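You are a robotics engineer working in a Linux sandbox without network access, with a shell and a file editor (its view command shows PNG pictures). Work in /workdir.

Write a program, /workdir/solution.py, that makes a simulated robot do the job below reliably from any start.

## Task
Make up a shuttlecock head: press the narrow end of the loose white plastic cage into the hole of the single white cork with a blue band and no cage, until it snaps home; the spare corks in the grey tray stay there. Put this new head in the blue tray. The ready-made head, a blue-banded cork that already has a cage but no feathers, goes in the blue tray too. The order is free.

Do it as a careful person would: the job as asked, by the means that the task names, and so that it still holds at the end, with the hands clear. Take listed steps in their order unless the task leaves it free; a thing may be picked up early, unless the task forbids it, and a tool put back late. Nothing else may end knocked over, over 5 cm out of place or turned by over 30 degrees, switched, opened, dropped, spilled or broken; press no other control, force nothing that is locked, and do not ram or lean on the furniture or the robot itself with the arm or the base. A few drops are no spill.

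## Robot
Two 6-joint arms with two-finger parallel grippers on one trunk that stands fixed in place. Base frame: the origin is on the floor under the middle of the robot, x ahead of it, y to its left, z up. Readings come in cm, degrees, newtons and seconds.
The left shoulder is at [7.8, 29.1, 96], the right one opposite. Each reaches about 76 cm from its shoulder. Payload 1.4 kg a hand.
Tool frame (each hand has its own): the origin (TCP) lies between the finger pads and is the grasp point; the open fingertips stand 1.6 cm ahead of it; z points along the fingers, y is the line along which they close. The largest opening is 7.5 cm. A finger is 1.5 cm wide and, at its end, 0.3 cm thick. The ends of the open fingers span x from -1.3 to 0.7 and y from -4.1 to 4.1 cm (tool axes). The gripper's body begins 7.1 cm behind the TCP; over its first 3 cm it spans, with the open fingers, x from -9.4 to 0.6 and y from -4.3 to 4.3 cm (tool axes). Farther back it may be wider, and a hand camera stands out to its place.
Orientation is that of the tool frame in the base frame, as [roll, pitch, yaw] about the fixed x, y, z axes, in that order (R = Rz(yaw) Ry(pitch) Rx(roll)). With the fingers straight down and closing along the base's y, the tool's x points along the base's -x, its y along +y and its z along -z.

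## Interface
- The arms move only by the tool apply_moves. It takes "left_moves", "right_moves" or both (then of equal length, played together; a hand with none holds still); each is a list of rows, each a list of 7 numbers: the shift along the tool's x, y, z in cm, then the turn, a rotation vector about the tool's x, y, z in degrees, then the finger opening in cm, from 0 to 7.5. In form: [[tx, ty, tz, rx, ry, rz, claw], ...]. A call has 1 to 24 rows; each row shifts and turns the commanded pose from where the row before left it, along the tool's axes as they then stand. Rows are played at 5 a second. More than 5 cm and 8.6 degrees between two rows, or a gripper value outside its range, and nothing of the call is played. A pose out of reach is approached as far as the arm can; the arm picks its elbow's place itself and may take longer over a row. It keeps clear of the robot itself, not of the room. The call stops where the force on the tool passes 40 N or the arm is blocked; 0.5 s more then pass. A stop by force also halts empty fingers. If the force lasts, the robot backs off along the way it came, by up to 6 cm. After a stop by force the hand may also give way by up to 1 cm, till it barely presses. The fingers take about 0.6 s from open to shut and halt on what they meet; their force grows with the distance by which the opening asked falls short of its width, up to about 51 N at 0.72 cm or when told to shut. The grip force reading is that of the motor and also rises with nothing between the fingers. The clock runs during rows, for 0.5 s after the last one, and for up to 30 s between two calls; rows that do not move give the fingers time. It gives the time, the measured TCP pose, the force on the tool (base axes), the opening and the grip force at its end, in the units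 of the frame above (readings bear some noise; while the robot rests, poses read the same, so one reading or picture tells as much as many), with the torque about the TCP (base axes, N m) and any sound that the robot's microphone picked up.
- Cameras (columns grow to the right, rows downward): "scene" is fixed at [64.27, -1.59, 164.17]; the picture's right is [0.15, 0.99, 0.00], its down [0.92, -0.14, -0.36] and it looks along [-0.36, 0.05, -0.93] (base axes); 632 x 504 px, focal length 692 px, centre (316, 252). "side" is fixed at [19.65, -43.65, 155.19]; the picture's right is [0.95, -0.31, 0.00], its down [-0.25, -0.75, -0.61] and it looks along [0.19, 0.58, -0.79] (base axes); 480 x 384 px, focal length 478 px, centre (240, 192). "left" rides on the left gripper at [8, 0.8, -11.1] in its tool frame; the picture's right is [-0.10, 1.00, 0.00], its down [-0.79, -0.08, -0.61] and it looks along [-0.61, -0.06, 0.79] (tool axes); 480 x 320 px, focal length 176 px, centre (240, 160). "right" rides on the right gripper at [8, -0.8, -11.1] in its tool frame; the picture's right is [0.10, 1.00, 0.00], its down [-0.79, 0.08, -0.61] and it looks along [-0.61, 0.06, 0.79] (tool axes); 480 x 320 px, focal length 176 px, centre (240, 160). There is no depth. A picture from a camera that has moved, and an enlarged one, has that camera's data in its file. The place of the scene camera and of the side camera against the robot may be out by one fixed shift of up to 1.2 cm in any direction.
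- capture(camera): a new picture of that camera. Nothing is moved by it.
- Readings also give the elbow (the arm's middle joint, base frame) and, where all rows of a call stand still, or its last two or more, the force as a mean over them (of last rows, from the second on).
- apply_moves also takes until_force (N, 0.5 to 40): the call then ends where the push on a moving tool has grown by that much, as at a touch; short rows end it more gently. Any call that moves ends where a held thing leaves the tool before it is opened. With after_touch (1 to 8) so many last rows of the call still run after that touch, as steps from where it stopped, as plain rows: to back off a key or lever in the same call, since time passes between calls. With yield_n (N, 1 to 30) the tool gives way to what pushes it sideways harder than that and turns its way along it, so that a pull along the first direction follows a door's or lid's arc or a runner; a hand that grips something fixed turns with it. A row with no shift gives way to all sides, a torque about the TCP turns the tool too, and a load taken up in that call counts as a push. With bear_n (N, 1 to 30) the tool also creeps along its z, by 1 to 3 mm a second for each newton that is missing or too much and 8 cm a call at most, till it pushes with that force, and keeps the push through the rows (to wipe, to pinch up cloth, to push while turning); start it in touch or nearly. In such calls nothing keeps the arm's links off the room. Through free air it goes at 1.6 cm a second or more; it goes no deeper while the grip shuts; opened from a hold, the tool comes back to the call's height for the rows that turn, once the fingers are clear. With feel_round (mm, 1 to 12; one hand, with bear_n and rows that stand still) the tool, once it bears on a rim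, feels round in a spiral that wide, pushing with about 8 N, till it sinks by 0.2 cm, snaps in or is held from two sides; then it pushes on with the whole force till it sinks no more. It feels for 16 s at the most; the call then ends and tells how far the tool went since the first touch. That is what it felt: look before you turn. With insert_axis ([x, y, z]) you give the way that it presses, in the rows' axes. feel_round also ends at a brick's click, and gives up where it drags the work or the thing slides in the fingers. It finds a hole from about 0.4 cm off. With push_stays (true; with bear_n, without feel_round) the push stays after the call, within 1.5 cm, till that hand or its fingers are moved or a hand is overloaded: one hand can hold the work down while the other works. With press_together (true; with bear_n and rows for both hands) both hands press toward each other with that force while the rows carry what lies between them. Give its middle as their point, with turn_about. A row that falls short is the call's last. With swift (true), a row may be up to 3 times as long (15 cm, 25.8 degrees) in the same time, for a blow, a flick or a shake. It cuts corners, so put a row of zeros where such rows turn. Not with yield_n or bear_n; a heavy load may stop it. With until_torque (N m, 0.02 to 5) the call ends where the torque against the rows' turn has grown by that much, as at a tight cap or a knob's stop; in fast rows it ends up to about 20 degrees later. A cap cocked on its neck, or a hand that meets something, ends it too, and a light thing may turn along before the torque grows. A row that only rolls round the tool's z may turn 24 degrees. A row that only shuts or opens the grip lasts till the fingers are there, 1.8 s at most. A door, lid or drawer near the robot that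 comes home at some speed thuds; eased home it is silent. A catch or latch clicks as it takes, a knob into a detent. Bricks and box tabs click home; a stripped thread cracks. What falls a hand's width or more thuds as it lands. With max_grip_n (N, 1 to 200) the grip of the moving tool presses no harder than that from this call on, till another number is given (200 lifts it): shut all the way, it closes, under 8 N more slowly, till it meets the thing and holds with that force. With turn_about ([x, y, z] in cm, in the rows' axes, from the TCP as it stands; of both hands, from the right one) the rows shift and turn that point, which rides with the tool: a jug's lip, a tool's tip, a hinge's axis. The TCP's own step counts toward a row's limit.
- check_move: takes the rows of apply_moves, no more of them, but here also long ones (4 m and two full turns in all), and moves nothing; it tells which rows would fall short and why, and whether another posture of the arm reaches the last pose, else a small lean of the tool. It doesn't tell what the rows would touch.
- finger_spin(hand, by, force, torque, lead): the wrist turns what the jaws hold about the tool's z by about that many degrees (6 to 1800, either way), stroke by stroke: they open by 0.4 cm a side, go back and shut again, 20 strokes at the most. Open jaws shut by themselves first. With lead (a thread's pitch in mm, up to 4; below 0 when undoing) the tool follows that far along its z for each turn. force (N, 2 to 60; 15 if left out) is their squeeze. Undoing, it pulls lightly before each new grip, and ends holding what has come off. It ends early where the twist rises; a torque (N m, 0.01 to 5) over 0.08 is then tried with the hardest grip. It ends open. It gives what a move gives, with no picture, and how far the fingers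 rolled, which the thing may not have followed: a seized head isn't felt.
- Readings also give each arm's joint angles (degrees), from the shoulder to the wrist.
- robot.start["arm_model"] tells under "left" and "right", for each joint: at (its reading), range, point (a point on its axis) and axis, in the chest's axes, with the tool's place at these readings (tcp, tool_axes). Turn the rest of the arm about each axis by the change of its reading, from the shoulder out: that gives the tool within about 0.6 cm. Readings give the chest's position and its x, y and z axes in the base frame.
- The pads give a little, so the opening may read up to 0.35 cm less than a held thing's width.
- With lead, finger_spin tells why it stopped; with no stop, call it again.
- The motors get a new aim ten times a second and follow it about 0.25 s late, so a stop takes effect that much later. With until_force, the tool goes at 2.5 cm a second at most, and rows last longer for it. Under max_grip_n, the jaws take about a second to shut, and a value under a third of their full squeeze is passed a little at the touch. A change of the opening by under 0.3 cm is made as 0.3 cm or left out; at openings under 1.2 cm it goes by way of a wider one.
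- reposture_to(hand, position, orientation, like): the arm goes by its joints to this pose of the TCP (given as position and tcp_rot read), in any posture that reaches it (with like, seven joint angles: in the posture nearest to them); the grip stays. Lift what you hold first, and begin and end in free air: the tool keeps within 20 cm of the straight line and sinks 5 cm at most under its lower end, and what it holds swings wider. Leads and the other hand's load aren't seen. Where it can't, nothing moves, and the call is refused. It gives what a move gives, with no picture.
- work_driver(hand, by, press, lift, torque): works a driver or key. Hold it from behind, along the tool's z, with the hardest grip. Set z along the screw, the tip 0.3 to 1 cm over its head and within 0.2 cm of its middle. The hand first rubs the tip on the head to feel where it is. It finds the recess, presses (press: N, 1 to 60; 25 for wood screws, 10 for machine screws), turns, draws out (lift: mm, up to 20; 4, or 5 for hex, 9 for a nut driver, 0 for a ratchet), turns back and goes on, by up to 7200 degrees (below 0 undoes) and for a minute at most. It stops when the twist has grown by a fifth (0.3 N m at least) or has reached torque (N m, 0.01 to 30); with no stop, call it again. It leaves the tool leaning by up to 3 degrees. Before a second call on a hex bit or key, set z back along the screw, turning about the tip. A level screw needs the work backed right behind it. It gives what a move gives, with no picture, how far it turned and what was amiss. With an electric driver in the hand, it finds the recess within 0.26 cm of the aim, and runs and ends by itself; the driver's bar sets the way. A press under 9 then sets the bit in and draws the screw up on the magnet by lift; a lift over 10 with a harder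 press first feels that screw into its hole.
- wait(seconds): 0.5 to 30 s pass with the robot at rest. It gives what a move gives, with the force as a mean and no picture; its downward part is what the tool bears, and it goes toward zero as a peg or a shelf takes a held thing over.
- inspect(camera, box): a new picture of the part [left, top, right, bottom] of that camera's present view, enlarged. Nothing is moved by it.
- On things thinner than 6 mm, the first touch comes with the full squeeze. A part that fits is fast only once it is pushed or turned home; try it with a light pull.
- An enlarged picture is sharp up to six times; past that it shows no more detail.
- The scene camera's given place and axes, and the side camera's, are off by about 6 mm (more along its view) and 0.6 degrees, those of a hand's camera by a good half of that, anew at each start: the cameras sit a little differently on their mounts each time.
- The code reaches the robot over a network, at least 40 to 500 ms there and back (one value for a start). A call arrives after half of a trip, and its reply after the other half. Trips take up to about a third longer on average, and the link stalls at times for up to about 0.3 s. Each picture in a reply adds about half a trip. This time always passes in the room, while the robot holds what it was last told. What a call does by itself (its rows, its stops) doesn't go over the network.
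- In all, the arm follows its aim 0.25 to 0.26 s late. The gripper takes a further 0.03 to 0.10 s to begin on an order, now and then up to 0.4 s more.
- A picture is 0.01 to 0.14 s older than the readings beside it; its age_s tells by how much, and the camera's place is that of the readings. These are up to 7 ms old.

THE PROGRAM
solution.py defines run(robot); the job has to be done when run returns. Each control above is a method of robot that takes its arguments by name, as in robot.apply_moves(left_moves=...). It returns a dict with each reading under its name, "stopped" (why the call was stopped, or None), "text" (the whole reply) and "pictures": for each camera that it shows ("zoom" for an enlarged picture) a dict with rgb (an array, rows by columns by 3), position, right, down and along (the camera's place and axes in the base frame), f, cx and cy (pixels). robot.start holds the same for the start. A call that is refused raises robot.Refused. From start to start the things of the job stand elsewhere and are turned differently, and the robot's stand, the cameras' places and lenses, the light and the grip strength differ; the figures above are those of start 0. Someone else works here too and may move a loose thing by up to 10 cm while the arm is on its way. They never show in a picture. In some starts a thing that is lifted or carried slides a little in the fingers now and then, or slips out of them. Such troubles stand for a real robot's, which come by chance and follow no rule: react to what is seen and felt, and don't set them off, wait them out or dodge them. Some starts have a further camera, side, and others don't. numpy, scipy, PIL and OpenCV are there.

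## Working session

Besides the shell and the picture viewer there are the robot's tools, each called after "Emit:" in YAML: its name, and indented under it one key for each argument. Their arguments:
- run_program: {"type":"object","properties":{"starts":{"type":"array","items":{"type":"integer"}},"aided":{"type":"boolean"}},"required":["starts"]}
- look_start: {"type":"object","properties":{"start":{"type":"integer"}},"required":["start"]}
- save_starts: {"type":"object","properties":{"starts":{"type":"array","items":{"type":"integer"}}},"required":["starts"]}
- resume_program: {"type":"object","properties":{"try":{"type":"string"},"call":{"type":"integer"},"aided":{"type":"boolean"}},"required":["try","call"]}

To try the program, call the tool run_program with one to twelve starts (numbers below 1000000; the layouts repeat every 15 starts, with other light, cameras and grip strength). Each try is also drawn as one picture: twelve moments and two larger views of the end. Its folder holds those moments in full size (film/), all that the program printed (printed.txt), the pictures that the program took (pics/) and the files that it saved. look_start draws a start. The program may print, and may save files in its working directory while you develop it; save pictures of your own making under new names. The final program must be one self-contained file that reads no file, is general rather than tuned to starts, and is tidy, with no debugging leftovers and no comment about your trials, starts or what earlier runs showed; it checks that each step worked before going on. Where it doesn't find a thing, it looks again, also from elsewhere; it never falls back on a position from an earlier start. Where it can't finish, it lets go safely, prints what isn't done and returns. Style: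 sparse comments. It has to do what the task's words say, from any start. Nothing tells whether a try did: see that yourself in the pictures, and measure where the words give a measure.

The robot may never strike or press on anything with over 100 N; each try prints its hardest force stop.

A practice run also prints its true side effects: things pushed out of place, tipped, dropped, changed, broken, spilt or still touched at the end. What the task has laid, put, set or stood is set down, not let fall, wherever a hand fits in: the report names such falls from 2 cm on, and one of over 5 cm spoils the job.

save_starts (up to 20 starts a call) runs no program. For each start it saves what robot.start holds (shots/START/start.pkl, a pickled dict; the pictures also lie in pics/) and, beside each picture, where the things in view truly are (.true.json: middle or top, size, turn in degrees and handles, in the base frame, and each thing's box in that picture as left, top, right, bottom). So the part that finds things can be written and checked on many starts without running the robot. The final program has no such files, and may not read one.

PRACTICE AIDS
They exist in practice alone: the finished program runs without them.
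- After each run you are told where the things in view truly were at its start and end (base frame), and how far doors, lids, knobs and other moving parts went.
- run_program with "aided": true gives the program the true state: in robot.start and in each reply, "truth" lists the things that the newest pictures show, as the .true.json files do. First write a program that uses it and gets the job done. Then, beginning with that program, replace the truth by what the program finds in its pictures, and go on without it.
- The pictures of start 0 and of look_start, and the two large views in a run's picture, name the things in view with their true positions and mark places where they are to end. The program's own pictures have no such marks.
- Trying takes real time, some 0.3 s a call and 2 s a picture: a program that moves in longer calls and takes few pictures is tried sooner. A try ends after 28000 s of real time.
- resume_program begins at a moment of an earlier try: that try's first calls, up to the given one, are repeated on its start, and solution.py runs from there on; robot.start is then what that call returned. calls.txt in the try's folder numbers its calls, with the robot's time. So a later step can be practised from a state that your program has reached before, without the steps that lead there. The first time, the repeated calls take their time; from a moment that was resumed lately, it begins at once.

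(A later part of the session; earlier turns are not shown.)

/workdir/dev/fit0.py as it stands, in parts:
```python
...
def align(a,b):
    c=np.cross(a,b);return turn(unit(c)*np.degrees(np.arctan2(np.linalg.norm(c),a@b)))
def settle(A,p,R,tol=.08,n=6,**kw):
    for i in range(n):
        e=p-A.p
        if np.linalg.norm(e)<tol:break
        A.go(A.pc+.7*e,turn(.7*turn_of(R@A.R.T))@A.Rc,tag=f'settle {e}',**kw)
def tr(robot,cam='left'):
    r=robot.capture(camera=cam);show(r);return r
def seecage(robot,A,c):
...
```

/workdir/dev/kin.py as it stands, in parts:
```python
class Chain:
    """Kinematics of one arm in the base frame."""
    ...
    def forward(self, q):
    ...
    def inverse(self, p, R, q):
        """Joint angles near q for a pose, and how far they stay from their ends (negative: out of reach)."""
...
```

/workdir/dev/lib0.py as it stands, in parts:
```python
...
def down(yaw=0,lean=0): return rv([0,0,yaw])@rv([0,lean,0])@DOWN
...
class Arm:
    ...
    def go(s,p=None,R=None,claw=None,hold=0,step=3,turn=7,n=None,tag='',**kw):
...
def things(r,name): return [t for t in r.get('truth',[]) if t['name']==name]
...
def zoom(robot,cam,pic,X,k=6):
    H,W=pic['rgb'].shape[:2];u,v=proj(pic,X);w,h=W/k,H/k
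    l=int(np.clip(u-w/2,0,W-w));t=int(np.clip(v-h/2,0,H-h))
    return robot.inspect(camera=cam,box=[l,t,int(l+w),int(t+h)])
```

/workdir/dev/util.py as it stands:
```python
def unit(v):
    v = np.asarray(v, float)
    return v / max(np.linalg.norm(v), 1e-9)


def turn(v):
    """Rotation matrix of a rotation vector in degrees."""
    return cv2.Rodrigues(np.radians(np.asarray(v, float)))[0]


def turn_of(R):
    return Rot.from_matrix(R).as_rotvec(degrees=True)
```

```bash
cd /workdir; cat dev/vis1.py; cat dev/e4.py; cat t6.py; cat sh.sh; cat mont.py
```

```text
from scipy.optimize import least_squares
G=dict(peg_r=.55,peg=.52,floor_r=1.24,cup_z=.78,cup_r=1.36,ring_z=3.15,ring_r=1.85,top_r=1.92,top_z=3.48,rib_r0=1.18,rib_r1=1.85,rib_w=.14,
       w_floor=2.0,w_cup=.7,w_ring=1.5,w_rib=1.5,w_lip=1.5,w_peg=1.0,lip_w=.1,
       cork_r=1.3,band_r=1.325,band0=.08,band1=.48,tan_r=1.1,hole_r=.58,cork_h=2.3)
CAGE,WHITE,BLUE,TAN,HOLE=range(5)
def band(r0,z0,r1,z1,step,kind,weight=1.0,like=None):
    a0,b0,a1,b1=like or (r0,z0,r1,z1)
    m=max(1,int(np.ceil(np.hypot(a1-a0,b1-b0)/step)));out=[]
    for i,t in enumerate((np.arange(m)+.5)/m):
        r,z=r0+t*(r1-r0),z0+t*(z1-z0);n=max(4,int(np.ceil(2*np.pi*(a0+t*(a1-a0))/step)))
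        a=(np.arange(n)+.38*i)*2*np.pi/n;c,s=np.cos(a),np.sin(a);o=np.ones(n);k=weight*2*np.pi*r/n/m
        out.append(np.stack([r*c,r*s,z*o,k*(z1-z0)*c,k*(z1-z0)*s,k*(r0-r1)*o,0*o,kind*o],1))
    return np.vstack(out)
def cage_bands(g):
    return [(0,.04,g['floor_r'],.04,CAGE,g['w_floor']),(g['peg_r'],-g['peg'],g['peg_r'],0,CAGE,g['w_peg']),(0,-g['peg'],g['peg_r'],-g['peg'],CAGE,g['w_peg']),
      (g['floor_r'],0,g['cup_r'],g['cup_z'],CAGE,g['w_cup']),(g['ring_r'],g['ring_z'],g['top_r'],g['top_z'],CAGE,g['w_ring']),
      (g['top_r']-g['lip_w']/2,g['top_z'],g['top_r']+g['lip_w']/2,g['top_z'],CAGE,g['w_lip']),
      (g['ring_r']-g['lip_w']/2,g['ring_z'],g['ring_r']+g['lip_w']/2,g['ring_z'],CAGE,g['w_lip'])]
def cork_bands(g):
    r=g['cork_r'];a=np.linspace(0,np.pi/2,7);dome=np.stack([r*np.sin(a),-g['cork_h']+r-r*np.cos(a)],1)
    return [(*dome[i],*dome[i+1],WHITE,1) for i in range(6)]+[(r,-g['cork_h']+r,r,-g['band1'],WHITE,1),(g['band_r'],-g['band1'],g['band_r'],-g['band0'],BLUE,1),
            (r,-g['band0'],r,0,WHITE,1),(r,0,g['tan_r'],0,WHITE,1),(g['tan_r'],0,g['hole_r'],0,TAN,1),(g['hole_r'],0,0,0,HOLE,1)]
def make_model(kind,step,g=G):
    parts=[]
    for k,fn in(('cork',cage_bands),('cage',cork_bands)):
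        if kind!=k:parts+=[band(*b[:4],step,b[4],b[5],l[:4]) for b,l in zip(fn(g),fn(G))]
    if kind!='cork':
        n=int(3.3/step);t=(np.arange(n)+.5)/n;r=g['rib_r0']+t*(g['rib_r1']-g['rib_r0']);z=t*3.38
        for a in np.arange(8)*np.pi/4:
            for dr,ds in ((1,0),(-1,0),(0,1),(0,-1)):
                rr=r+dr*g['rib_w']/3;ss=ds*g['rib_w']/3
                parts.append(np.stack([rr*np.cos(a)-ss*np.sin(a),rr*np.sin(a)+ss*np.cos(a),z,0*t,0*t,0*t,0*t+g['w_rib']*.14*3.4/n/4,0*t+CAGE],1))
    return np.vstack(parts)
_M={}
def model(kind,step):
    k=(kind,round(step,3))
    if k not in _M:_M[k]=make_model(*k)
    return _M[k]
MID=dict(cage=1.6,cork=-.6,head=.7);HALF=dict(cage=3.1,cork=2.1,head=4.)
class Obs:
    def __init__(s,pic,kind,p,R,n,extra=0,other=None):
        s.v=v=View(pic,p+R[:,2]*MID[kind],HALF[kind]+extra,n);s.kind=kind
        s.other=None if other is None else v.render(model(other[0],v.step*.7),other[1],other[2])
        grey=np.abs(v.chroma)<.13
        dark=cv2.dilate(((v.lum<.4)&grey).astype(np.uint8),np.ones((5,5)))>0
        s.lin=v.chroma*np.maximum(v.lum,.4)
        if kind=='cage':
            s.W=~dark&(cv2.dilate((~grey).astype(np.uint8),np.ones((3,3)))==0)
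            if other is not None:s.W&=s.other[...,1:].sum(2)<.1
        else:
            s.W=~dark
        s.u,s.w=[a[s.W]/n-.5 for a in np.indices((n,n))]
    def res(s,M,p,R):
        m=s.v.render(M,p,R)[s.W];one=np.ones(len(m))
        if s.kind=='cage':
            A=np.c_[m[:,0],one,s.u,s.w];y=s.v.chroma[s.W];c=np.linalg.lstsq(A,y,rcond=None)[0];c[0]=max(c[0],.03);s.c=c
            return (A@c-y)/.01
        cage=m[:,0] if s.other is None else s.other[...,0][s.W];k=1-cage
        A=np.c_[m[:,1:]*k[:,None],cage,m[:,2:]*cage[:,None],m[:,2]*k*s.u,m[:,2]*k*s.w,one];y=s.lin[s.W]
        prior=np.array([.07,.5,-.35,-.15,.06,.1,-.07,-.03,0,0,0])
        c=prior+np.linalg.solve(A.T@A+.3*np.eye(11),A.T@(y-A@prior));s.c=c
        return (A@c-y)/.025
def moved(kind,p,R,x):
    R1=turn(x[3:6]*25)@R;return p+(R[:,2]-R1[:,2])*MID[kind]+x[:3],R1
def fit(pic,kind,p,R,levels=((24,.6),(48,.3),(100,0)),other=None):
    for n,extra in levels:
        o=Obs(pic,kind,p,R,n,extra,other);M=model(kind,o.v.step*.7)
        res=lambda x:np.r_[o.res(M,*moved(kind,p,R,x)),x[3:]*(3 if n<50 else .3),(x[3:]@R[:,2])*(100 if kind=='cork' else 0)]
        jac=lambda x:np.stack([(res(x+e)-res(x-e))/(2*e.max()) for e in np.eye(6)*o.v.step*.4],1)
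        r=least_squares(res,np.zeros(6),jac,max_nfev=15,loss='soft_l1',ftol=1e-4);p,R=moved(kind,p,R,r.x)
    o.e=np.sqrt(np.mean(r.fun**2))
    return p,R,o
def camera_axes(pic):
    return Rot.from_matrix(np.array([pic['right'],pic['down'],pic['along']],float)).as_matrix()
class View:
    def __init__(s,pic,X,half,n,blur=.9):
        s.eye=np.array(pic['position'],float);d=np.asarray(X)-s.eye;s.dist=np.linalg.norm(d);a=d/s.dist
        A=camera_axes(pic);r=unit(np.cross(A[1],a));s.A=np.array([r,np.cross(a,r),a]);s.n=n;s.f=s.dist*n/(2*half);s.blur=blur;s.step=2*half/n
        K=np.array([[pic['f'],0,pic['cx']-.5],[0,pic['f'],pic['cy']-.5],[0,0,1]])
        k=int(np.clip(np.ceil(pic['f']/s.f/max(A[2]@a,.3)),1,6));c=(n*k-1)/2
        H=K@A@s.A.T@np.array([[1/(s.f*k),0,-c/(s.f*k)],[0,1/(s.f*k),-c/(s.f*k)],[0,0,1]])
        im=cv2.warpPerspective(pic['rgb'].astype(np.float32),H,(n*k,n*k),flags=cv2.INTER_LINEAR|cv2.WARP_INVERSE_MAP)
        im=cv2.resize(im,(n,n),interpolation=cv2.INTER_AREA)
        lum=im.mean(2);ok=lum>.5*np.percentile(lum,80)
        tint=np.median(im[ok]/lum[ok,None],0);level=np.median(lum[ok])
        im=im/tint/level;s.raw=im
        im=cv2.GaussianBlur(im,(0,0),blur);s.lum=im.mean(2)
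        s.chroma=(im[...,2]-.25*im[...,0]-.75*im[...,1])/np.maximum(s.lum,.4)
    def pixels(s,X):
        d=(X-s.eye)@s.A.T
        return d[...,:2]/d[...,2:]*s.f+(s.n-1)/2
    def render(s,model,p,R):
        X=model[:,:3]@R.T+p-s.eye;d=X@s.A.T;n=s.n
        facing=-np.einsum('ij,ij->i',model[:,3:6]@R.T,X)/d[:,2]
        kind=model[:,7].astype(int)
        w=(np.where(kind==CAGE,np.abs(facing),np.maximum(facing,0))+model[:,6])*(s.f/d[:,2])**2
        uv=np.clip(d[:,:2]/d[:,2:]*s.f+(n+1)/2,0,n+.999);ij=uv.astype(int);fu,fv=(uv-ij).T
        at=(ij[:,1]*(n+2)+ij[:,0])*5+kind
        out=np.bincount(np.r_[at,at+5,at+5*(n+2),at+5*(n+3)],np.r_[w*(1-fu)*(1-fv),w*fu*(1-fv),w*(1-fu)*fv,w*fu*fv],5*(n+2)**2)
        out=out.reshape(n+2,n+2,5)[1:-1,1:-1].astype(np.float32)
        out[...,CAGE]=1-np.exp(-out[...,CAGE])
        return cv2.GaussianBlur(out,(0,0),s.blur)
K=np.radians([80,80,80,10,10,10.])
def run(robot):
    s=robot.start
    L=Arm(robot,'left');Rr=Arm(robot,'right');ch=Chain(s,'left')
    cage=[t for t in things(s,'stalk frame') if t['tilt']<20][0];c=np.array(cage['centre'])
    cork=np.array(things(s,'blue-banded cork')[0]['centre'])
    Rr.go([30,-30,98])
    R0=down(-25,-LEAN)
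    L.go(c+[0,0,8],R0,hold=1)
    p,R=seecage(robot,L,c)
    Rt=align(np.array([0,0,1.]),R[:,2])@R0
    t=p+R@[0,0,3.85]+Rt@[.3,0,0]
    L.go(t+R[:,2]*1.5,Rt,claw=6)
    p,R=seecage(robot,L,p+R@[0,0,2])
    t=p+R@[0,0,3.85]+Rt@[.3,0,0]
    L.go(t);settle(L,t,Rt,n=3)
    L.go(claw=0,hold=6,max_grip_n=GRIP,tag='close');tr(robot)
    p,R=seecage(robot,L,p+R@[0,0,2]);inh=L.R.T@(p+R@[0,0,2]-L.p)
    L.go(L.pc+[0,0,5],tag='lift');r=tr(robot)
    p,R=seecage(robot,L,L.p+L.R@inh);peg=L.R.T@(p-L.p);ax=L.R.T@R[:,2]
    def held(r): return np.array(min(things(r,'stalk frame'),key=lambda t:np.linalg.norm(t['centre']-L.p))['centre'])
    goal=cork+[0,0,1.15+2+.6]
    L.go(L.pc+goal-held(r)+[0,0,1]);r=tr(robot)
    for i in range(8):
        e=goal-held(r)
        if np.linalg.norm(e[:2])<.05 and abs(e[2])<.35 and i:break
        L.go(L.pc+.7*e,tag=f'servo {e}');r=tr(robot)
    zoom(robot,'left',r['pictures']['left'],cork+[0,0,2],4)
    p0,Rd=L.p.copy(),L.R.copy();a=-Rd@ax
    q=ch.inverse(L.p,L.R,ch.q0)[0];bias=ch.inverse(L.pc,L.Rc,q)[0]-q;print('bias',bias)
    integ=np.zeros(6);last=0
    for i,(adv,F) in enumerate([(.3,0),(.3,0),(.3,0),(.2,1)]+[(.1,f) for f in (2,4,6,8,10,12,14,16,18,20,23,26,29)]):
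        depth=(L.p-p0)@a
        q=ch.inverse(L.p,L.R,q)[0];qd=ch.inverse(p0+a*depth,Rd,q)[0]
        if F:integ+=.5*(qd-q)
        qd=ch.inverse(p0+a*(depth+adv),Rd,q)[0]
        J=ch.forward(qd)[2];tau=(np.degrees(J[:3]).T@(F*a)+J[3:].T@np.cross(Rd@peg,F*a))/100
        pc,Rc,_,_=ch.forward(qd+bias+integ+tau/K)
        r=L.go(pc,Rc,n=3,hold=2,tag=f'F{F}')
        d=L.p-p0;print('      depth %.2f'%(d@a),'lat',d-a*(d@a),'rot',turn_of(L.R@Rd.T),'mean',r['left_mean force'])
        r=tr(robot)
        if i%2:zoom(robot,'left',r['pictures']['left'],cork+[0,0,2],4)
    pc,Rc,_,_=ch.forward(qd+bias)
    L.go(pc,Rc,n=8,tag='unload');tr(robot)
    L.go(L.pc+[0,0,7],tag='up');r=tr(robot)
    zoom(robot,'left',r['pictures']['left'],L.p-[0,0,2],3)
exec(open('dev/lib0.py').read());exec(open('dev/util.py').read());exec(open('dev/vis1.py').read())
from scipy.ndimage import center_of_mass
from scipy.sparse import lil_matrix
from mont import mont
F=[]
for run in('004_start3','004_start10'):
    d=pickle.load(open(f'runs/{run}/data.pkl','rb'));c=np.array([t for t in d['truth'] if t['name']=='stalk frame' and t['tilt']<5][0]['centre'])
    k=np.array([t for t in d['truth'] if t['name']=='blue-banded cork'][0]['centre'])
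    for i in (0,1,2,3,4,5,6,7,10,11):
        for kind,j,X in(('cage',0,c),('cork',1,k)):
            pic=d['D'][i]['zs'][j]
            if kind=='cage':
                if i>7:continue
                v=View(pic,X,5,40);m=(v.chroma>.02)&(v.lum>.6)&(v.chroma<.1);p=X-[0,0,1.48]
            else:
                v=View(pic,X+[0,0,1.15],3.5,40);m=(v.chroma<-.15);p=X+[0,0,1.15]
            if m.sum()<5:continue
            cy,cx=center_of_mass(m)
            p=p+(cx-19.5)*v.step*v.A[0]+(cy-19.5)*v.step*v.A[1]
            p,R,o=fit(pic,kind,p,np.eye(3));print(run,i,kind,p-X,rvec(R),round(o.e,2),o.c)
            if o.e<(.9 if kind=='cage' else 1.0) and np.linalg.norm(rvec(R))<8:F.append((pic,kind,p,R,run,i))
pickle.dump(F,open('v/F.pkl','wb'))
for kind,names in(('cage','peg_r floor_r cup_z cup_r ring_z ring_r top_z rib_r0 rib_r1 rib_w w_floor w_cup w_ring w_rib w_lip w_peg lip_w'.split()),('cork','band0 band1 tan_r hole_r cork_h cork_r'.split())):
    S=[(Obs(pic,kind,p,R,110),p,R) for pic,k,p,R,_,_ in F if k==kind];st=S[0][0].v.step*.7
    g=dict(G);X=np.zeros((len(S),6))
    for it in range(6):
        M=make_model(kind,st,g);dM=[]
        for n in names:
            h=.1 if n[:2]=='w_' else .015
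            dM.append((make_model(kind,st,{**g,n:g[n]+h}),make_model(kind,st,{**g,n:g[n]-h}),h))
        N=len(names);H=np.eye(N+6*len(S))*3;b=np.zeros(len(H));tot=0
        for i,(o,p,R) in enumerate(S):
            P=moved(kind,p,R,X[i]);r=o.res(M,*P);w=1/np.sqrt(1+r*r);tot+=np.mean(r*r)
            J=np.stack([(o.res(a,*P)-o.res(bb,*P))/(2*h) for a,bb,h in dM]+[(o.res(M,*moved(kind,p,R,X[i]+e))-o.res(M,*moved(kind,p,R,X[i]-e)))/.04 for e in np.eye(6)*.02],1)
            ix=np.r_[np.arange(N),N+6*i+np.arange(6)];H[np.ix_(ix,ix)]+=J.T@(J*w[:,None]);b[ix]-=J.T@(r*w)
        dx=np.linalg.solve(H,b)
        for n,e in zip(names,dx):g[n]+=e
        X+=dx[N:].reshape(-1,6)
    print(kind,np.sqrt(tot/len(S)),{n:round(float(g[n]),3) for n in names})
R=${1:-$(ls -d runs/* | tail -1)}; sed -e 's/; head cork[^;]*//; s/; stalk frame \[\(57\|52\|62\)\.6[^;]*//; s/blue-banded //; s/cmd\[[^]]*\]//; s/stop None//; s/ M\[[^]]*\]//' $R/printed.txt | awk '/^    truth|^      depth/{printf " |%s",$0;next}{printf "\n%s",$0}' | tr -s ' ' | cut -c1-330
import sys,cv2,numpy as np
def mont(files,out,cols=3,w=632,label=True):
    ims=[]
    for f in files:
        im=cv2.imread(f) if isinstance(f,str) else f
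        h=int(im.shape[0]*w/im.shape[1])
        im=cv2.resize(im,(w,h),interpolation=cv2.INTER_CUBIC if w>im.shape[1] else cv2.INTER_AREA)
        if isinstance(f,str) and label: cv2.putText(im,f.replace('runs/','').replace('pics/','').replace('.png',''),(4,16),0,0.5,(0,255,255),1)
        ims.append(im)
    H=max(i.shape[0] for i in ims)
    ims=[np.pad(i,((0,H-i.shape[0]),(0,0),(0,0))) for i in ims]
    while len(ims)%cols: ims.append(np.zeros_like(ims[0]))
    cv2.imwrite(out,np.vstack([np.hstack(ims[i:i+cols]) for i in range(0,len(ims),cols)]))
if __name__=='__main__':
    mont(sys.argv[4:],sys.argv[1],int(sys.argv[2]),int(sys.argv[3]))
```

View /workdir/start0/pics/000_scene.png

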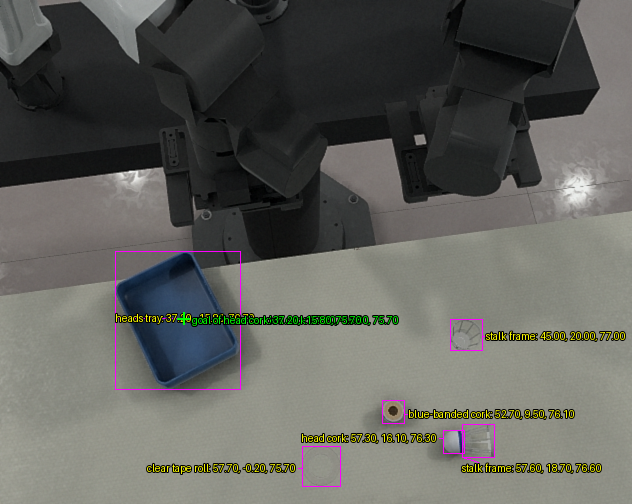

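View /workdir/start0/pics/000_left.png

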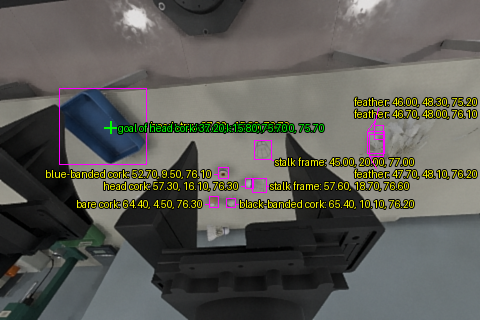

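```bash
cd /workdir; cat dev/vis0.py dev/fit0.py; ls runs/006_start3 runs/006_start3/pics | head -80; python3 - <<'E'
import pickle,numpy as np
for i in range(15):
    s=pickle.load(open(f'shots/{i}/start.pkl','rb'))
    import json
    T={}
    import glob
    for f in glob.glob(f'shots/{i}/pics/*.true.json'):
        d=json.load(open(f))
        d=d['things'] if isinstance(d,dict) and 'things' in d else d
        for t in d:
            if t['name'] in('blue-banded cork','stalk frame','head cork','heads tray'):
                T[(t['name'],t['tilt']>30)]=(t['centre'],t['yaw'])
    print(i,list(s['pictures']),[(k[0][:6],v) for k,v in sorted(T.items())])
E
```

```text
from functools import lru_cache
G=dict(peg_r=.56,floor_z=.52,floor_r=1.24,cup_z=1.3,cup_r=1.36,ring_z=3.67,ring_r=1.85,top_r=1.92,top_z=4.0,rib_r0=1.18,rib_r1=1.85,rib_w=.14,
       w_floor=2.0,w_cup=.7,w_ring=1.5,w_rib=1.5,w_lip=.1,w_peg=1.0,
       cork_r=1.3,band_r=1.325,band0=.08,band1=.48,tan_r=1.1,hole_r=.58)
CAGE,WHITE,BLUE,TAN,HOLE=range(5)
def band(r0,z0,r1,z1,step,kind,weight=1.0):
    """Samples of a surface of revolution: points, area-weighted normals, kind."""
    length=np.hypot(r1-r0,z1-z0);m=max(1,int(np.ceil(length/step)));out=[]
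    for t in (np.arange(m)+.5)/m:
        r,z=r0+t*(r1-r0),z0+t*(z1-z0);n=max(4,int(np.ceil(2*np.pi*r/step)))
        a=(np.arange(n)+7*t)*2*np.pi/n;c,s=np.cos(a),np.sin(a);o=np.ones(n);k=weight*2*np.pi*r/n/m
        out.append(np.stack([r*c,r*s,z*o,k*(z1-z0)*c,k*(z1-z0)*s,k*(r0-r1)*o,0*o,kind*o],1))
    return np.vstack(out)
def cage_model(step,g=G):
    parts=[band(0,g['floor_z']+.04,g['floor_r'],g['floor_z']+.04,step,CAGE,g['w_floor']),
           band(g['peg_r'],0,g['peg_r'],g['floor_z'],step,CAGE,g['w_peg']),
           band(0,0,g['peg_r'],0,step,CAGE,g['w_peg']),
           band(g['floor_r'],g['floor_z'],g['cup_r'],g['cup_z'],step,CAGE,g['w_cup']),
           band(g['ring_r'],g['ring_z'],g['top_r'],g['top_z'],step,CAGE,g['w_ring']),
           band(g['top_r']-.06,g['top_z']-.1,g['top_r']+.02,g['top_z']-.1,step,CAGE,g['w_lip']*10)]
    n=int(3.3/step);t=(np.arange(n)+.5)/n
    r=g['rib_r0']+t*(g['rib_r1']-g['rib_r0']);z=g['floor_z']+t*(3.9-g['floor_z'])
    for a in np.arange(8)*np.pi/4:
        for dr,ds in ((1,0),(-1,0),(0,1),(0,-1)):
            rr=r+dr*g['rib_w']/3;ss=ds*g['rib_w']/3
            parts.append(np.stack([rr*np.cos(a)-ss*np.sin(a),rr*np.sin(a)+ss*np.cos(a),z,0*t,0*t,0*t,0*t+g['w_rib']*g['rib_w']*3.4/n/4,0*t+CAGE],1))
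    return np.vstack(parts)
def cork_model(step,g=G):
    r=g['cork_r'];a=np.linspace(0,np.pi/2,7);dome=np.stack([r*np.sin(a),-2.3+r-r*np.cos(a)],1)
    parts=[band(*dome[i],*dome[i+1],step,WHITE) for i in range(6)]
    parts+=[band(r,-2.3+r,r,-g['band1'],step,WHITE),band(g['band_r'],-g['band1'],g['band_r'],-g['band0'],step,BLUE),
            band(r,-g['band0'],r,0,step,WHITE),band(r,0,g['tan_r'],0,step,WHITE),band(g['tan_r'],0,g['hole_r'],0,step,TAN),band(g['hole_r'],0,0,0,step,HOLE)]
    return np.vstack(parts)
def camera_axes(pic):
    return Rot.from_matrix(np.array([pic['right'],pic['down'],pic['along']],float)).as_matrix()
class View:
    def __init__(s,pic,X,half,n,blur=.9):
        s.eye=np.array(pic['position'],float);d=np.asarray(X)-s.eye;s.dist=np.linalg.norm(d);a=d/s.dist
        A=camera_axes(pic);r=unit(np.cross(A[1],a));s.A=np.array([r,np.cross(a,r),a]);s.n=n;s.f=s.dist*n/(2*half);s.blur=blur;s.step=2*half/n
        K=np.array([[pic['f'],0,pic['cx']-.5],[0,pic['f'],pic['cy']-.5],[0,0,1]])
        k=int(np.clip(np.ceil(pic['f']/s.f/max(A[2]@a,.3)),1,6));c=(n*k-1)/2
        H=K@A@s.A.T@np.array([[1/(s.f*k),0,-c/(s.f*k)],[0,1/(s.f*k),-c/(s.f*k)],[0,0,1]])
        im=cv2.warpPerspective(pic['rgb'].astype(np.float32),H,(n*k,n*k),flags=cv2.INTER_LINEAR|cv2.WARP_INVERSE_MAP)
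        im=cv2.resize(im,(n,n),interpolation=cv2.INTER_AREA)
        lum=im.mean(2);ok=lum>.5*np.percentile(lum,80)
        tint=np.median(im[ok]/lum[ok,None],0);level=np.median(lum[ok])
        im=im/tint/level;s.raw=im
        im=cv2.GaussianBlur(im,(0,0),blur);s.lum=im.mean(2)
        s.chroma=(im[...,2]-.25*im[...,0]-.75*im[...,1])/np.maximum(s.lum,.4)
    def pixels(s,X):
        d=(X-s.eye)@s.A.T
        return d[...,:2]/d[...,2:]*s.f+(s.n-1)/2
    def render(s,model,p,R):
        X=model[:,:3]@R.T+p-s.eye;d=X@s.A.T;n=s.n
        facing=-np.einsum('ij,ij->i',model[:,3:6]@R.T,X)/d[:,2]
        kind=model[:,7].astype(int)
        w=(np.where(kind==CAGE,np.abs(facing),np.maximum(facing,0))+model[:,6])*(s.f/d[:,2])**2
        uv=np.clip(d[:,:2]/d[:,2:]*s.f+(n+1)/2,0,n+.999);ij=uv.astype(int);fu,fv=(uv-ij).T
        at=(ij[:,1]*(n+2)+ij[:,0])*5+kind
        out=np.bincount(np.r_[at,at+5,at+5*(n+2),at+5*(n+3)],np.r_[w*(1-fu)*(1-fv),w*fu*(1-fv),w*(1-fu)*fv,w*fu*fv],5*(n+2)**2)
        out=out.reshape(n+2,n+2,5)[1:-1,1:-1].astype(np.float32)
        out[...,CAGE]=1-np.exp(-out[...,CAGE])
        return cv2.GaussianBlur(out,(0,0),s.blur)
def fitcage(pic,p,R,g=G,levels=((3.6,24),(3.4,48),(3.2,110))):
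    for half,n in levels:
        v=View(pic,p+R@[0,0,2.2],half,n);M=cage_model(v.step*.7,g)
        W=(cv2.erode(v.lum,np.ones((3,3)))>.45)&(cv2.dilate(np.abs(v.chroma),np.ones((3,3)))<.13)
        def pose(x):
            R1=turn(x[3:]*25)@R;return p+R@[0,0,2.2]+x[:3]-R1@[0,0,2.2],R1
        def res(x):
            m=v.render(M,*pose(x))[...,CAGE][W];A=np.c_[m,np.ones_like(m)];c=np.linalg.lstsq(A,v.chroma[W],rcond=None)[0];c[0]=max(c[0],.03)
            return np.r_[(A@c-v.chroma[W])/.01,x[3:]*(3 if n<50 else 0)]
        def jac(x):
            return np.stack([(res(x+e)-res(x-e))/(2*e.max()) for e in np.eye(6)*v.step*.4],1)
        o=least_squares(res,np.zeros(6),jac,max_nfev=15,loss='soft_l1');p,R=pose(o.x)
    return p,R,v,W,np.sqrt(np.mean(o.fun**2))
from scipy.optimize import least_squares
from scipy.ndimage import center_of_mass
def align(a,b):
    c=np.cross(a,b);return turn(unit(c)*np.degrees(np.arctan2(np.linalg.norm(c),a@b)))
def settle(A,p,R,tol=.08,n=6,**kw):
    for i in range(n):
        e=p-A.p
        if np.linalg.norm(e)<tol:break
        A.go(A.pc+.7*e,turn(.7*turn_of(R@A.R.T))@A.Rc,tag=f'settle {e}',**kw)
def tr(robot,cam='left'):
    r=robot.capture(camera=cam);show(r);return r
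def seecage(robot,A,c):
    pic=robot.capture(camera=A.side)['pictures'][A.side]
    pic=zoom(robot,A.side,pic,c,3.5)['pictures']['zoom']
    v=View(pic,c,4,40);m=(v.chroma>.02)&(v.lum>.6)&(v.chroma<.1);cy,cx=center_of_mass(m)
    p=c-[0,0,2]+(cx-19.5)*v.step*v.A[0]+(cy-19.5)*v.step*v.A[1]
    p,R,v,W,e=fitcage(pic,p,np.eye(3))
    print('cage',p,rvec(R),e,'in tool: ring',A.R.T@(p+R@[0,0,3.85]-A.p),'axis',A.R.T@R[:,2])
    return p,R
runs/006_start3:
calls.txt
film
film.png
pics
printed.txt
solution.py

runs/006_start3/pics:
000_left.json
000_left.png
000_right.json
000_right.png
000_scene.json
000_scene.png
000_side.json
000_side.png
003_left.json
003_left.png
004_zoom.json
004_zoom.png
007_left.json
007_left.png
008_zoom.json
008_zoom.png
014_left.json
014_left.png
015_left.json
015_left.png
016_zoom.json
016_zoom.png
018_left.json
018_left.png
019_left.json
019_left.png
020_zoom.json
020_zoom.png
022_left.json
022_left.png
025_left.json
025_left.png
027_left.json
027_left.png
028_zoom.json
028_zoom.png
030_left.json
030_left.png
033_left.json
033_left.png
034_zoom.json
034_zoom.png
036_left.json
036_left.png
038_left.json
038_left.png
039_zoom.json
039_zoom.png
042_left.json
042_left.png
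044_left.json
044_left.png
045_zoom.json
045_zoom.png
047_left.json
047_left.png
050_left.json
050_left.png
051_zoom.json
051_zoom.png
053_left.json
053_left.png
055_left.json
055_left.png
056_zoom.json
056_zoom.png
059_left.json
059_left.png
061_left.json
061_left.png
062_zoom.json
0 ['scene', 'right', 'left', 'side'] [('blue-b', ([52.7, 9.5, 76.1], 122.0)), ('head c', ([57.3, 16.1, 76.3], 84.0)), ('heads ', ([37.2, -15.8, 76.7], 20.0)), ('stalk ', ([45.0, 20.0, 77.0], -90.0)), ('stalk ', ([57.6, 18.7, 76.6], 84.0))]
1 ['scene', 'right', 'left', 'side'] [('blue-b', ([34.9, 11.6, 76.1], -162.0)), ('head c', ([57.3, 16.1, 76.3], 84.0)), ('heads ', ([47.3, -19.9, 76.7], -122.0)), ('stalk ', ([45.0, 20.0, 77.0], -90.0)), ('stalk ', ([57.6, 18.7, 76.6], 84.0))]
2 ['scene', 'right', 'left', 'side'] [('blue-b', ([35.1, 0.4, 76.1], 152.0)), ('head c', ([57.3, 16.1, 76.3], 84.0)), ('heads ', ([39.4, -13.0, 76.7], -31.0)), ('stalk ', ([45.0, 20.0, 77.0], -90.0)), ('stalk ', ([57.6, 18.7, 76.6], 84.0))]
3 ['scene', 'right', 'left', 'side'] [('blue-b', ([41.6, 8.1, 76.1], 46.0)), ('head c', ([57.3, 11.1, 76.3], 84.0)), ('heads ', ([36.7, -20.3, 76.7], 37.0)), ('stalk ', ([45.0, 15.0, 77.0], -90.0)), ('stalk ', ([57.6, 13.7, 76.6], 84.0))]
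4 ['scene', 'right', 'left', 'side'] [('blue-b', ([59.6, 11.1, 76.1], 108.0)), ('head c', ([57.3, 16.1, 76.3], 84.0)), ('heads ', ([39.7, -19.8, 76.7], 117.0)), ('stalk ', ([45.0, 20.0, 77.0], -90.0)), ('stalk ', ([57.6, 18.7, 76.6], 84.0))]
5 ['scene', 'right', 'left', 'side'] [('blue-b', ([48.9, 1.5, 76.1], 36.0)), ('head c', ([57.3, 16.1, 76.3], 84.0)), ('heads ', ([46.0, -23.0, 76.7], 46.0)), ('stalk ', ([45.0, 20.0, 77.0], -90.0)), ('stalk ', ([57.6, 18.7, 76.6], 84.0))]
6 ['scene', 'right', 'left', 'side'] [('blue-b', ([44.3, -3.7, 76.1], 71.0)), ('head c', ([62.3, 11.1, 76.3], 84.0)), ('heads ', ([53.6, -27.3, 76.7], -7.0)), ('stalk ', ([50.0, 15.0, 77.0], -90.0)), ('stalk ', ([62.6, 13.7, 76.6], 84.0))]
7 ['scene', 'right', 'left', 'side'] [('blue-b', ([34.5, -2.7, 76.1], 51.0)), ('head c', ([52.3, 11.1, 76.3], 84.0)), ('heads ', ([31.6, -22.1, 76.7], 12.0)), ('stalk ', ([40.0, 15.0, 77.0], -90.0)), ('stalk ', ([52.6, 13.7, 76.6], 84.0))]
8 ['scene', 'right', 'left', 'side'] [('blue-b', ([30.8, 3.1, 76.1], 76.0)), ('head c', ([52.3, 16.1, 76.3], 84.0)), ('heads ', ([45.2, -22.9, 76.7], 175.0)), ('stalk ', ([40.0, 20.0, 77.0], -90.0)), ('stalk ', ([52.6, 18.7, 76.6], 84.0))]
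9 ['scene', 'right', 'left', 'side'] [('blue-b', ([39.1, 7.7, 76.1], -158.0)), ('head c', ([57.3, 16.1, 76.3], 84.0)), ('heads ', ([46.7, -15.5, 76.7], 161.0)), ('stalk ', ([45.0, 20.0, 77.0], -90.0)), ('stalk ', ([57.6, 18.7, 76.6], 84.0))]
10 ['scene', 'right', 'left', 'side'] [('blue-b', ([46.5, 14.4, 76.1], 74.0)), ('head c', ([57.3, 16.1, 76.3], 84.0)), ('heads ', ([37.9, -13.5, 76.7], 116.0)), ('stalk ', ([45.0, 20.0, 77.0], -90.0)), ('stalk ', ([57.6, 18.7, 76.6], 84.0))]
11 ['scene', 'right', 'left', 'side'] [('blue-b', ([37.9, 0.7, 76.1], 84.0)), ('head c', ([57.3, 16.1, 76.3], 84.0)), ('heads ', ([40.8, -12.3, 76.7], -180.0)), ('stalk ', ([45.0, 20.0, 77.0], -90.0)), ('stalk ', ([57.6, 18.7, 76.6], 84.0))]
12 ['scene', 'right', 'left', 'side'] [('blue-b', ([37.4, 6.2, 76.1], 110.0)), ('head c', ([57.3, 11.1, 76.3], 84.0)), ('heads ', ([37.3, -26.3, 76.7], 47.0)), ('stalk ', ([45.0, 15.0, 77.0], -90.0)), ('stalk ', ([57.6, 13.7, 76.6], 84.0))]
13 ['scene', 'right', 'left', 'side'] [('blue-b', ([33.8, 1.3, 76.1], 96.0)), ('head c', ([57.3, 16.1, 76.3], 84.0)), ('heads ', ([37.2, -11.3, 76.7], 9.0)), ('stalk ', ([45.0, 20.0, 77.0], -90.0)), ('stalk ', ([57.6, 18.7, 76.6], 84.0))]
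14 ['scene', 'right', 'left', 'side'] [('blue-b', ([46.5, 2.0, 76.1], 6.0)), ('head c', ([57.3, 6.1, 76.3], 84.0)), ('heads ', ([46.6, -26.1, 76.7], -49.0)), ('stalk ', ([45.0, 10.0, 77.0], -90.0)), ('stalk ', ([57.6, 8.7, 76.6], 84.0))]
```

```bash
cd /workdir; ls runs/006_start3/film runs/005_start3/film; python3 mont.py v/a.png 3 520 runs/006_start3/film/*.png 2>&1 | head; python3 -c "
import cv2;print(cv2.imread('v/a.png').shape)"
```

```text
runs/005_start3/film:
00_0s.png
01_6s.png
02_12s.png
03_18s.png
04_24s.png
05_30s.png
06_30s.png
07_35s.png
08_40s.png
09_46s.png
10_51s.png
11_53s.png

runs/006_start3/film:
00_0s.png
01_6s.png
02_13s.png
03_13s.png
04_19s.png
05_24s.png
06_31s.png
07_37s.png
08_43s.png
09_43s.png
10_50s.png
11_54s.png
(1300, 1560, 3)
```

View /workdir/runs/006_start3/film.png

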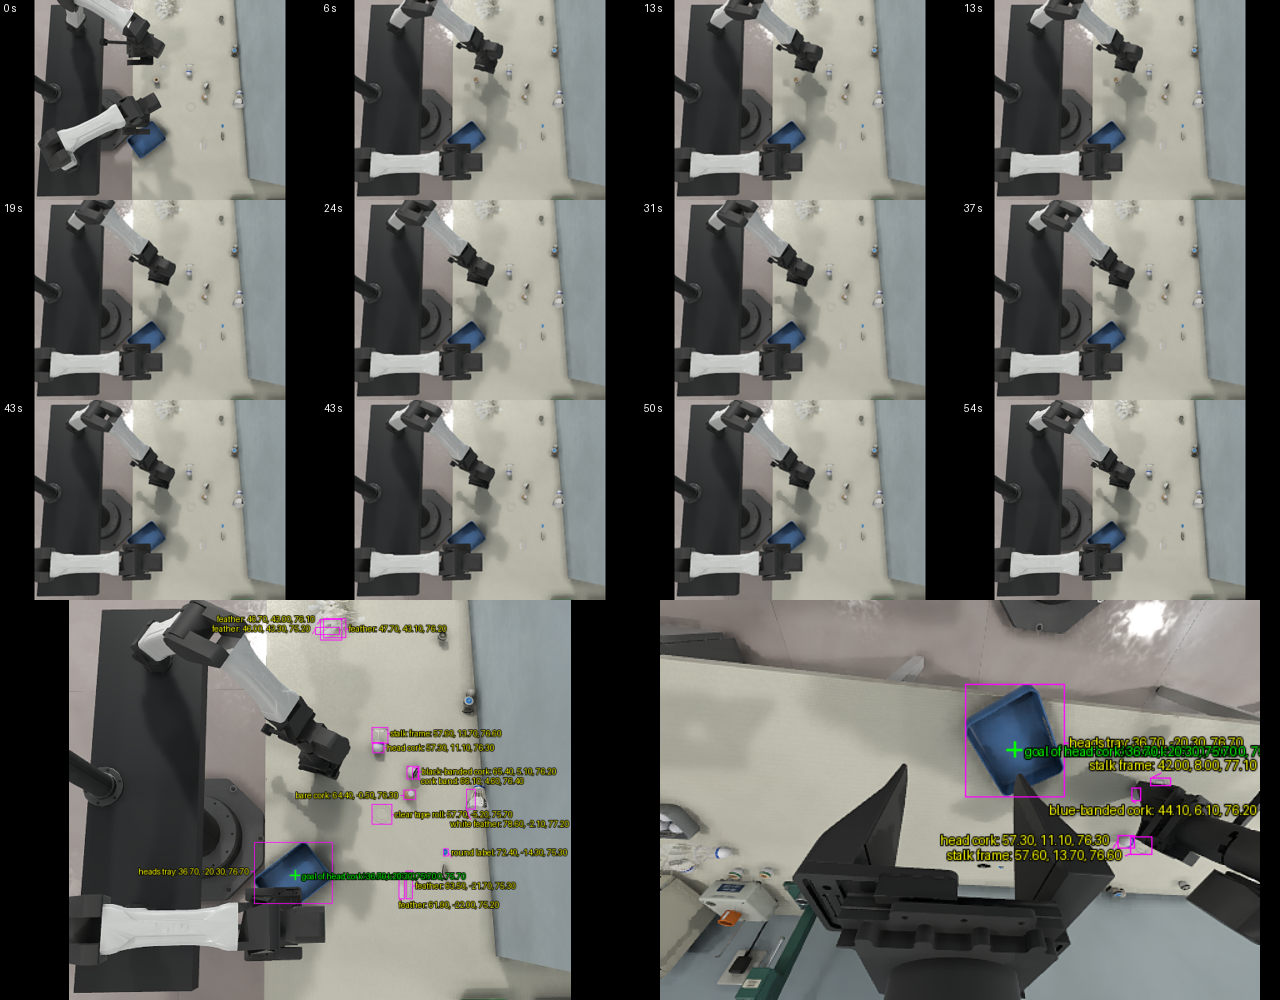

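```bash
cd /workdir; cat > dev/e6.py <<'E'
K=np.radians([80,80,80,10,10,10.])
LEAN=2;GRIP=40
def spy(robot,X,k=4):
    r=robot.capture(camera='right');zoom(robot,'right',r['pictures']['right'],X,k);return r
def run(robot):
    s=robot.start
    L=Arm(robot,'left');Rr=Arm(robot,'right');ch=Chain(s,'left')
    cage=[t for t in things(s,'stalk frame') if t['tilt']<20][0];c=np.array(cage['centre'])
    cork=np.array(things(s,'blue-banded cork')[0]['centre'])
    yaw=np.degrees(np.arctan2(cork[1]-30,cork[0]-6))
    Rr.go([30,-30,98])
    R0=down(yaw,-LEAN)
    L.go(c+[0,0,8],R0,hold=1)
    d=np.array([np.cos(np.radians(yaw+90)),np.sin(np.radians(yaw+90)),0])
    Rr.go(cork-d*13+[0,0,8],down(yaw+90,-30),tag='spy')
    p,R=seecage(robot,L,c)
    Rt=align(np.array([0,0,1.]),R[:,2])@R0
    t=p+R@[0,0,3.85]+Rt@[.3,0,0]
    L.go(t+R[:,2]*1.5,Rt,claw=6)
    p,R=seecage(robot,L,p+R@[0,0,2])
    t=p+R@[0,0,3.85]+Rt@[.3,0,0]
    L.go(t);settle(L,t,Rt,n=3)
    L.go(claw=0,hold=6,max_grip_n=GRIP,tag='close');tr(robot)
    p,R=seecage(robot,L,p+R@[0,0,2]);inh=L.R.T@(p+R@[0,0,2]-L.p)
    L.go(L.pc+[0,0,5],tag='lift');r=tr(robot)
    p,R=seecage(robot,L,L.p+L.R@inh);peg=L.R.T@(p-L.p);ax=L.R.T@R[:,2]
    def held(r): return np.array(min(things(r,'stalk frame'),key=lambda t:np.linalg.norm(t['centre']-L.p))['centre'])
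    goal=cork+[0,0,1.15+2+.6]
    L.go(L.pc+goal-held(r)+[0,0,1]);r=tr(robot)
    for i in range(8):
        e=goal-held(r)
        if np.linalg.norm(e[:2])<.05 and abs(e[2])<.35 and i:break
        L.go(L.pc+.7*e,tag=f'servo {e}');r=tr(robot)
    spy(robot,cork+[0,0,4],2)
    p0,Rd=L.p.copy(),L.R.copy();a=-Rd@ax
    for i in range(5):
        e=goal-held(r);e[2]=0
        L.go(L.pc+a*.3+.5*e,tag='down');r=tr(robot)
    spy(robot,cork+[0,0,2])
    p0,Rd=L.p.copy(),L.R.copy()
    q=ch.inverse(L.p,L.R,ch.q0)[0];qc=ch.inverse(L.pc,L.Rc,q)[0];print('bias',qc-q)
    J=ch.forward(q)[2]
    for i,F in enumerate((2,4,6,8,10,12,14,16,18,20,22,24,26)):
        tau=(np.degrees(J[:3]).T@(F*a)+J[3:].T@np.cross(Rd@peg,F*a))/100
        pc,Rc,_,_=ch.forward(qc+tau/K)
        r=L.go(pc,Rc,n=3,hold=2,tag=f'F{F}')
        d=L.p-p0;print('      depth %.2f'%(d@a),'lat',d-a*(d@a),'rot',turn_of(L.R@Rd.T),'mean',r.get('left_mean force'))
        r=tr(robot);spy(robot,cork+[0,0,2])
        if np.linalg.norm(d)>1.5:break
    pc,Rc,_,_=ch.forward(qc)
    L.go(pc,Rc,n=12,tag='unload');tr(robot)
    L.go(L.pc+[0,0,7],tag='up');r=tr(robot)
    spy(robot,cork+[0,0,7],2)
E
cat dev/lib0.py dev/util.py dev/kin.py dev/vis0.py dev/fit0.py dev/e6.py > solution.py
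```

```text
(no output)
```

Emit:
run_program:
  starts: [3]
  aided: true

```text
start 3: the program ran to its end; ended at 70 s after 98 calls; force stops 0; side effects: frame is still touched; picture: runs/008_start3/film.png
truly, at the start (base frame, cm): blue-banded cork middle [41.6, 8.1, 76.1], turned 46.0 degrees; heads tray middle [36.7, -20.3, 76.7], turned 37.0 degrees; head cork middle [57.3, 11.1, 76.3], turned 84.0 degrees; stalk frame middle [45.0, 15.0, 77.0], turned -90.0 degrees; stalk frame middle [57.6, 13.7, 76.6], turned 84.0 degrees; clear tape roll middle [57.7, -5.2, 75.7], turned -90.0 degrees; feather middle [46.7, 43.0, 76.1], turned -140.0 degrees; feather middle [47.7, 43.1, 76.2], turned -145.0 degrees; feather middle [61.9, -22.0, 75.2], turned -98.0 degrees; feather middle [46.0, 43.3, 75.2], turned -170.0 degrees; feather middle [46.2, 45.0, 75.2], turned -172.0 degrees; feather middle [63.5, -21.7, 75.3], turned -85.0 degrees; black-banded cork middle [65.4, 5.1, 76.2], turned -31.0 degrees; feather middle [50.0, 43.8, 75.9], turned 173.0 degrees; cork band middle [66.1, 4.6, 76.4], turned -31.0 degrees; feather middle [44.1, 47.5, 76.1], turned -122.0 degrees
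truly, at the end (base frame, cm): blue-banded cork middle [39.7, 8.5, 82.4], turned 51.0 degrees; heads tray middle [36.7, -20.3, 76.7], turned 37.0 degrees; head cork middle [57.3, 11.1, 76.3], turned 84.0 degrees; stalk frame middle [40.8, 8.5, 84.9], turned -88.0 degrees; stalk frame middle [57.6, 13.7, 76.6], turned 84.0 degrees; clear tape roll middle [57.7, -5.2, 75.7], turned -90.0 degrees; black-banded cork middle [65.4, 5.1, 76.2], turned -31.0 degrees; bare cork middle [64.4, -0.5, 76.3], turned -90.0 degrees; cork band middle [66.1, 4.6, 76.4], turned -31.0 degrees; feather middle [61.9, -22.0, 75.2], turned -98.0 degrees; feather middle [46.7, 43.0, 76.1], turned -140.0 degrees; feather middle [47.7, 43.1, 76.2], turned -145.0 degrees; feather middle [63.5, -21.7, 75.3], turned -85.0 degrees; feather middle [46.0, 43.3, 75.2], turned -170.0 degrees; feather middle [50.0, 43.8, 75.9], turned 173.0 degrees; feather middle [46.2, 45.0, 75.2], turned -172.0 degrees
1.7, 8.1, 76.1] y46.0 t0; head cork [57.3, 11.1, 76.3] y84.0 t81; stalk frame [41.7, 8.1, 78.8] y-91.0 t0; stalk frame [57.6, 13.7, 76.6] y84.0 t81
[55.5] left F20 cmd[38.98  8.68 74.71] err[ 2.26 -1.07  5.19] rot[-3.08 -4.47  0.23] F[ 0.6 -0.8 20.7] M[0.19, 0.05, -0.01] open 3.67 G 33.2 stop None []
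      depth 0.57 lat [ 0.02  0.07 -0.  ] rot [0.05 0.09 0.2 ] mean [-0.43, 0.15, 20.92]
    truth: blue-banded cork [41.7, 8.0, 76.1] y46.0 t1; head cork [57.3, 11.1, 76.3] y84.0 t81; stalk frame [41.7, 8.0, 78.8] y-91.0 t1; stalk frame [57.6, 13.7, 76.6] y84.0 t81
[58.1] left F22 cmd[38.76  8.8  74.24] err[ 2.57 -1.18  5.48] rot[-3.   -5.46  0.09] F[ 0.9  0.4 21.3] M[0.13, 0.06, -0.03] open 3.68 G 34.3 stop None []
      depth 0.75 lat [ 0.1   0.09 -0.  ] rot [ 0.4  -0.48  0.06] mean [1.06, -0.05, 22.06]
    truth: blue-banded cork [41.9, 8.1, 76.2] y48.0 t12; head cork [57.3, 11.1, 76.3] y84.0 t81; stalk frame [42.4, 8.3, 78.7] y-89.0 t12; stalk frame [57.6, 13.7, 76.6] y84.0 t81
[60.8] left F24 cmd[38.53  8.92 73.78] err[ 3.53 -1.18  5.5 ] rot[-2.7  -7.63  0.2 ] F[ 0.9  1.1 21.4] M[0.16, 0.09, 0.0] open 3.6 G 33.9 stop None []
      depth 1.21 lat [0.82 0.24 0.01] rot [ 0.95 -2.24  0.23] mean [1.13, 0.61, 21.41]
    truth: blue-banded cork [41.7, 8.0, 76.2] y48.0 t13; head cork [57.3, 11.1, 76.3] y84.0 t81; stalk frame [42.3, 8.2, 78.7] y-89.0 t13; stalk frame [57.6, 13.7, 76.6] y84.0 t81
[63.3] left F26 cmd[38.3   9.05 73.31] err[ 3.92 -1.52  5.81] rot[-3.59 -8.49  0.2 ] F[-0.6  1.4 22.8] M[0.16, 0.22, -0.07] open 3.6 G 33.7 stop None []
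      depth 1.38 lat [0.97 0.04 0.03] rot [ 0.33 -2.67  0.21] mean [2.13, -0.35, 22.81]
    truth: blue-banded cork [41.6, 8.0, 76.2] y49.0 t17; head cork [57.3, 11.1, 76.3] y84.0 t81; stalk frame [42.4, 8.0, 78.7] y-88.0 t17; stalk frame [57.6, 13.7, 76.6] y84.0 t81
[67.2] left unload cmd[40.91  7.67 79.56] err[ 0.12  0.19 -0.06] rot[ 0.3  -0.15  0.15] F[-7.6  4.5  1.8] M[0.04, -0.03, -0.01] open 3.6 G 33.2 stop None []
    truth: blue-banded cork [39.9, 8.4, 76.3] y50.0 t23; head cork [57.3, 11.1, 76.3] y84.0 t81; stalk frame [40.9, 8.4, 78.7] y-88.0 t23; stalk frame [57.6, 13.7, 76.6] y84.0 t81
[68.8] left up cmd[40.91  7.67 86.56] err[ 0.09  0.37 -0.86] rot[0.91 0.65 0.15] F[ 4.2 -2.9 -0.9] M[-0.01, -0.06, -0.02] open 3.6 G 33.6 stop None []
    truth: blue-banded cork [39.7, 8.5, 82.4] y51.0 t24; head cork [57.3, 11.1, 76.3] y84.0 t81; stalk frame [40.8, 8.5, 84.9] y-88.0 t24; stalk frame [57.6, 13.7, 76.6] y84.0 t81
```

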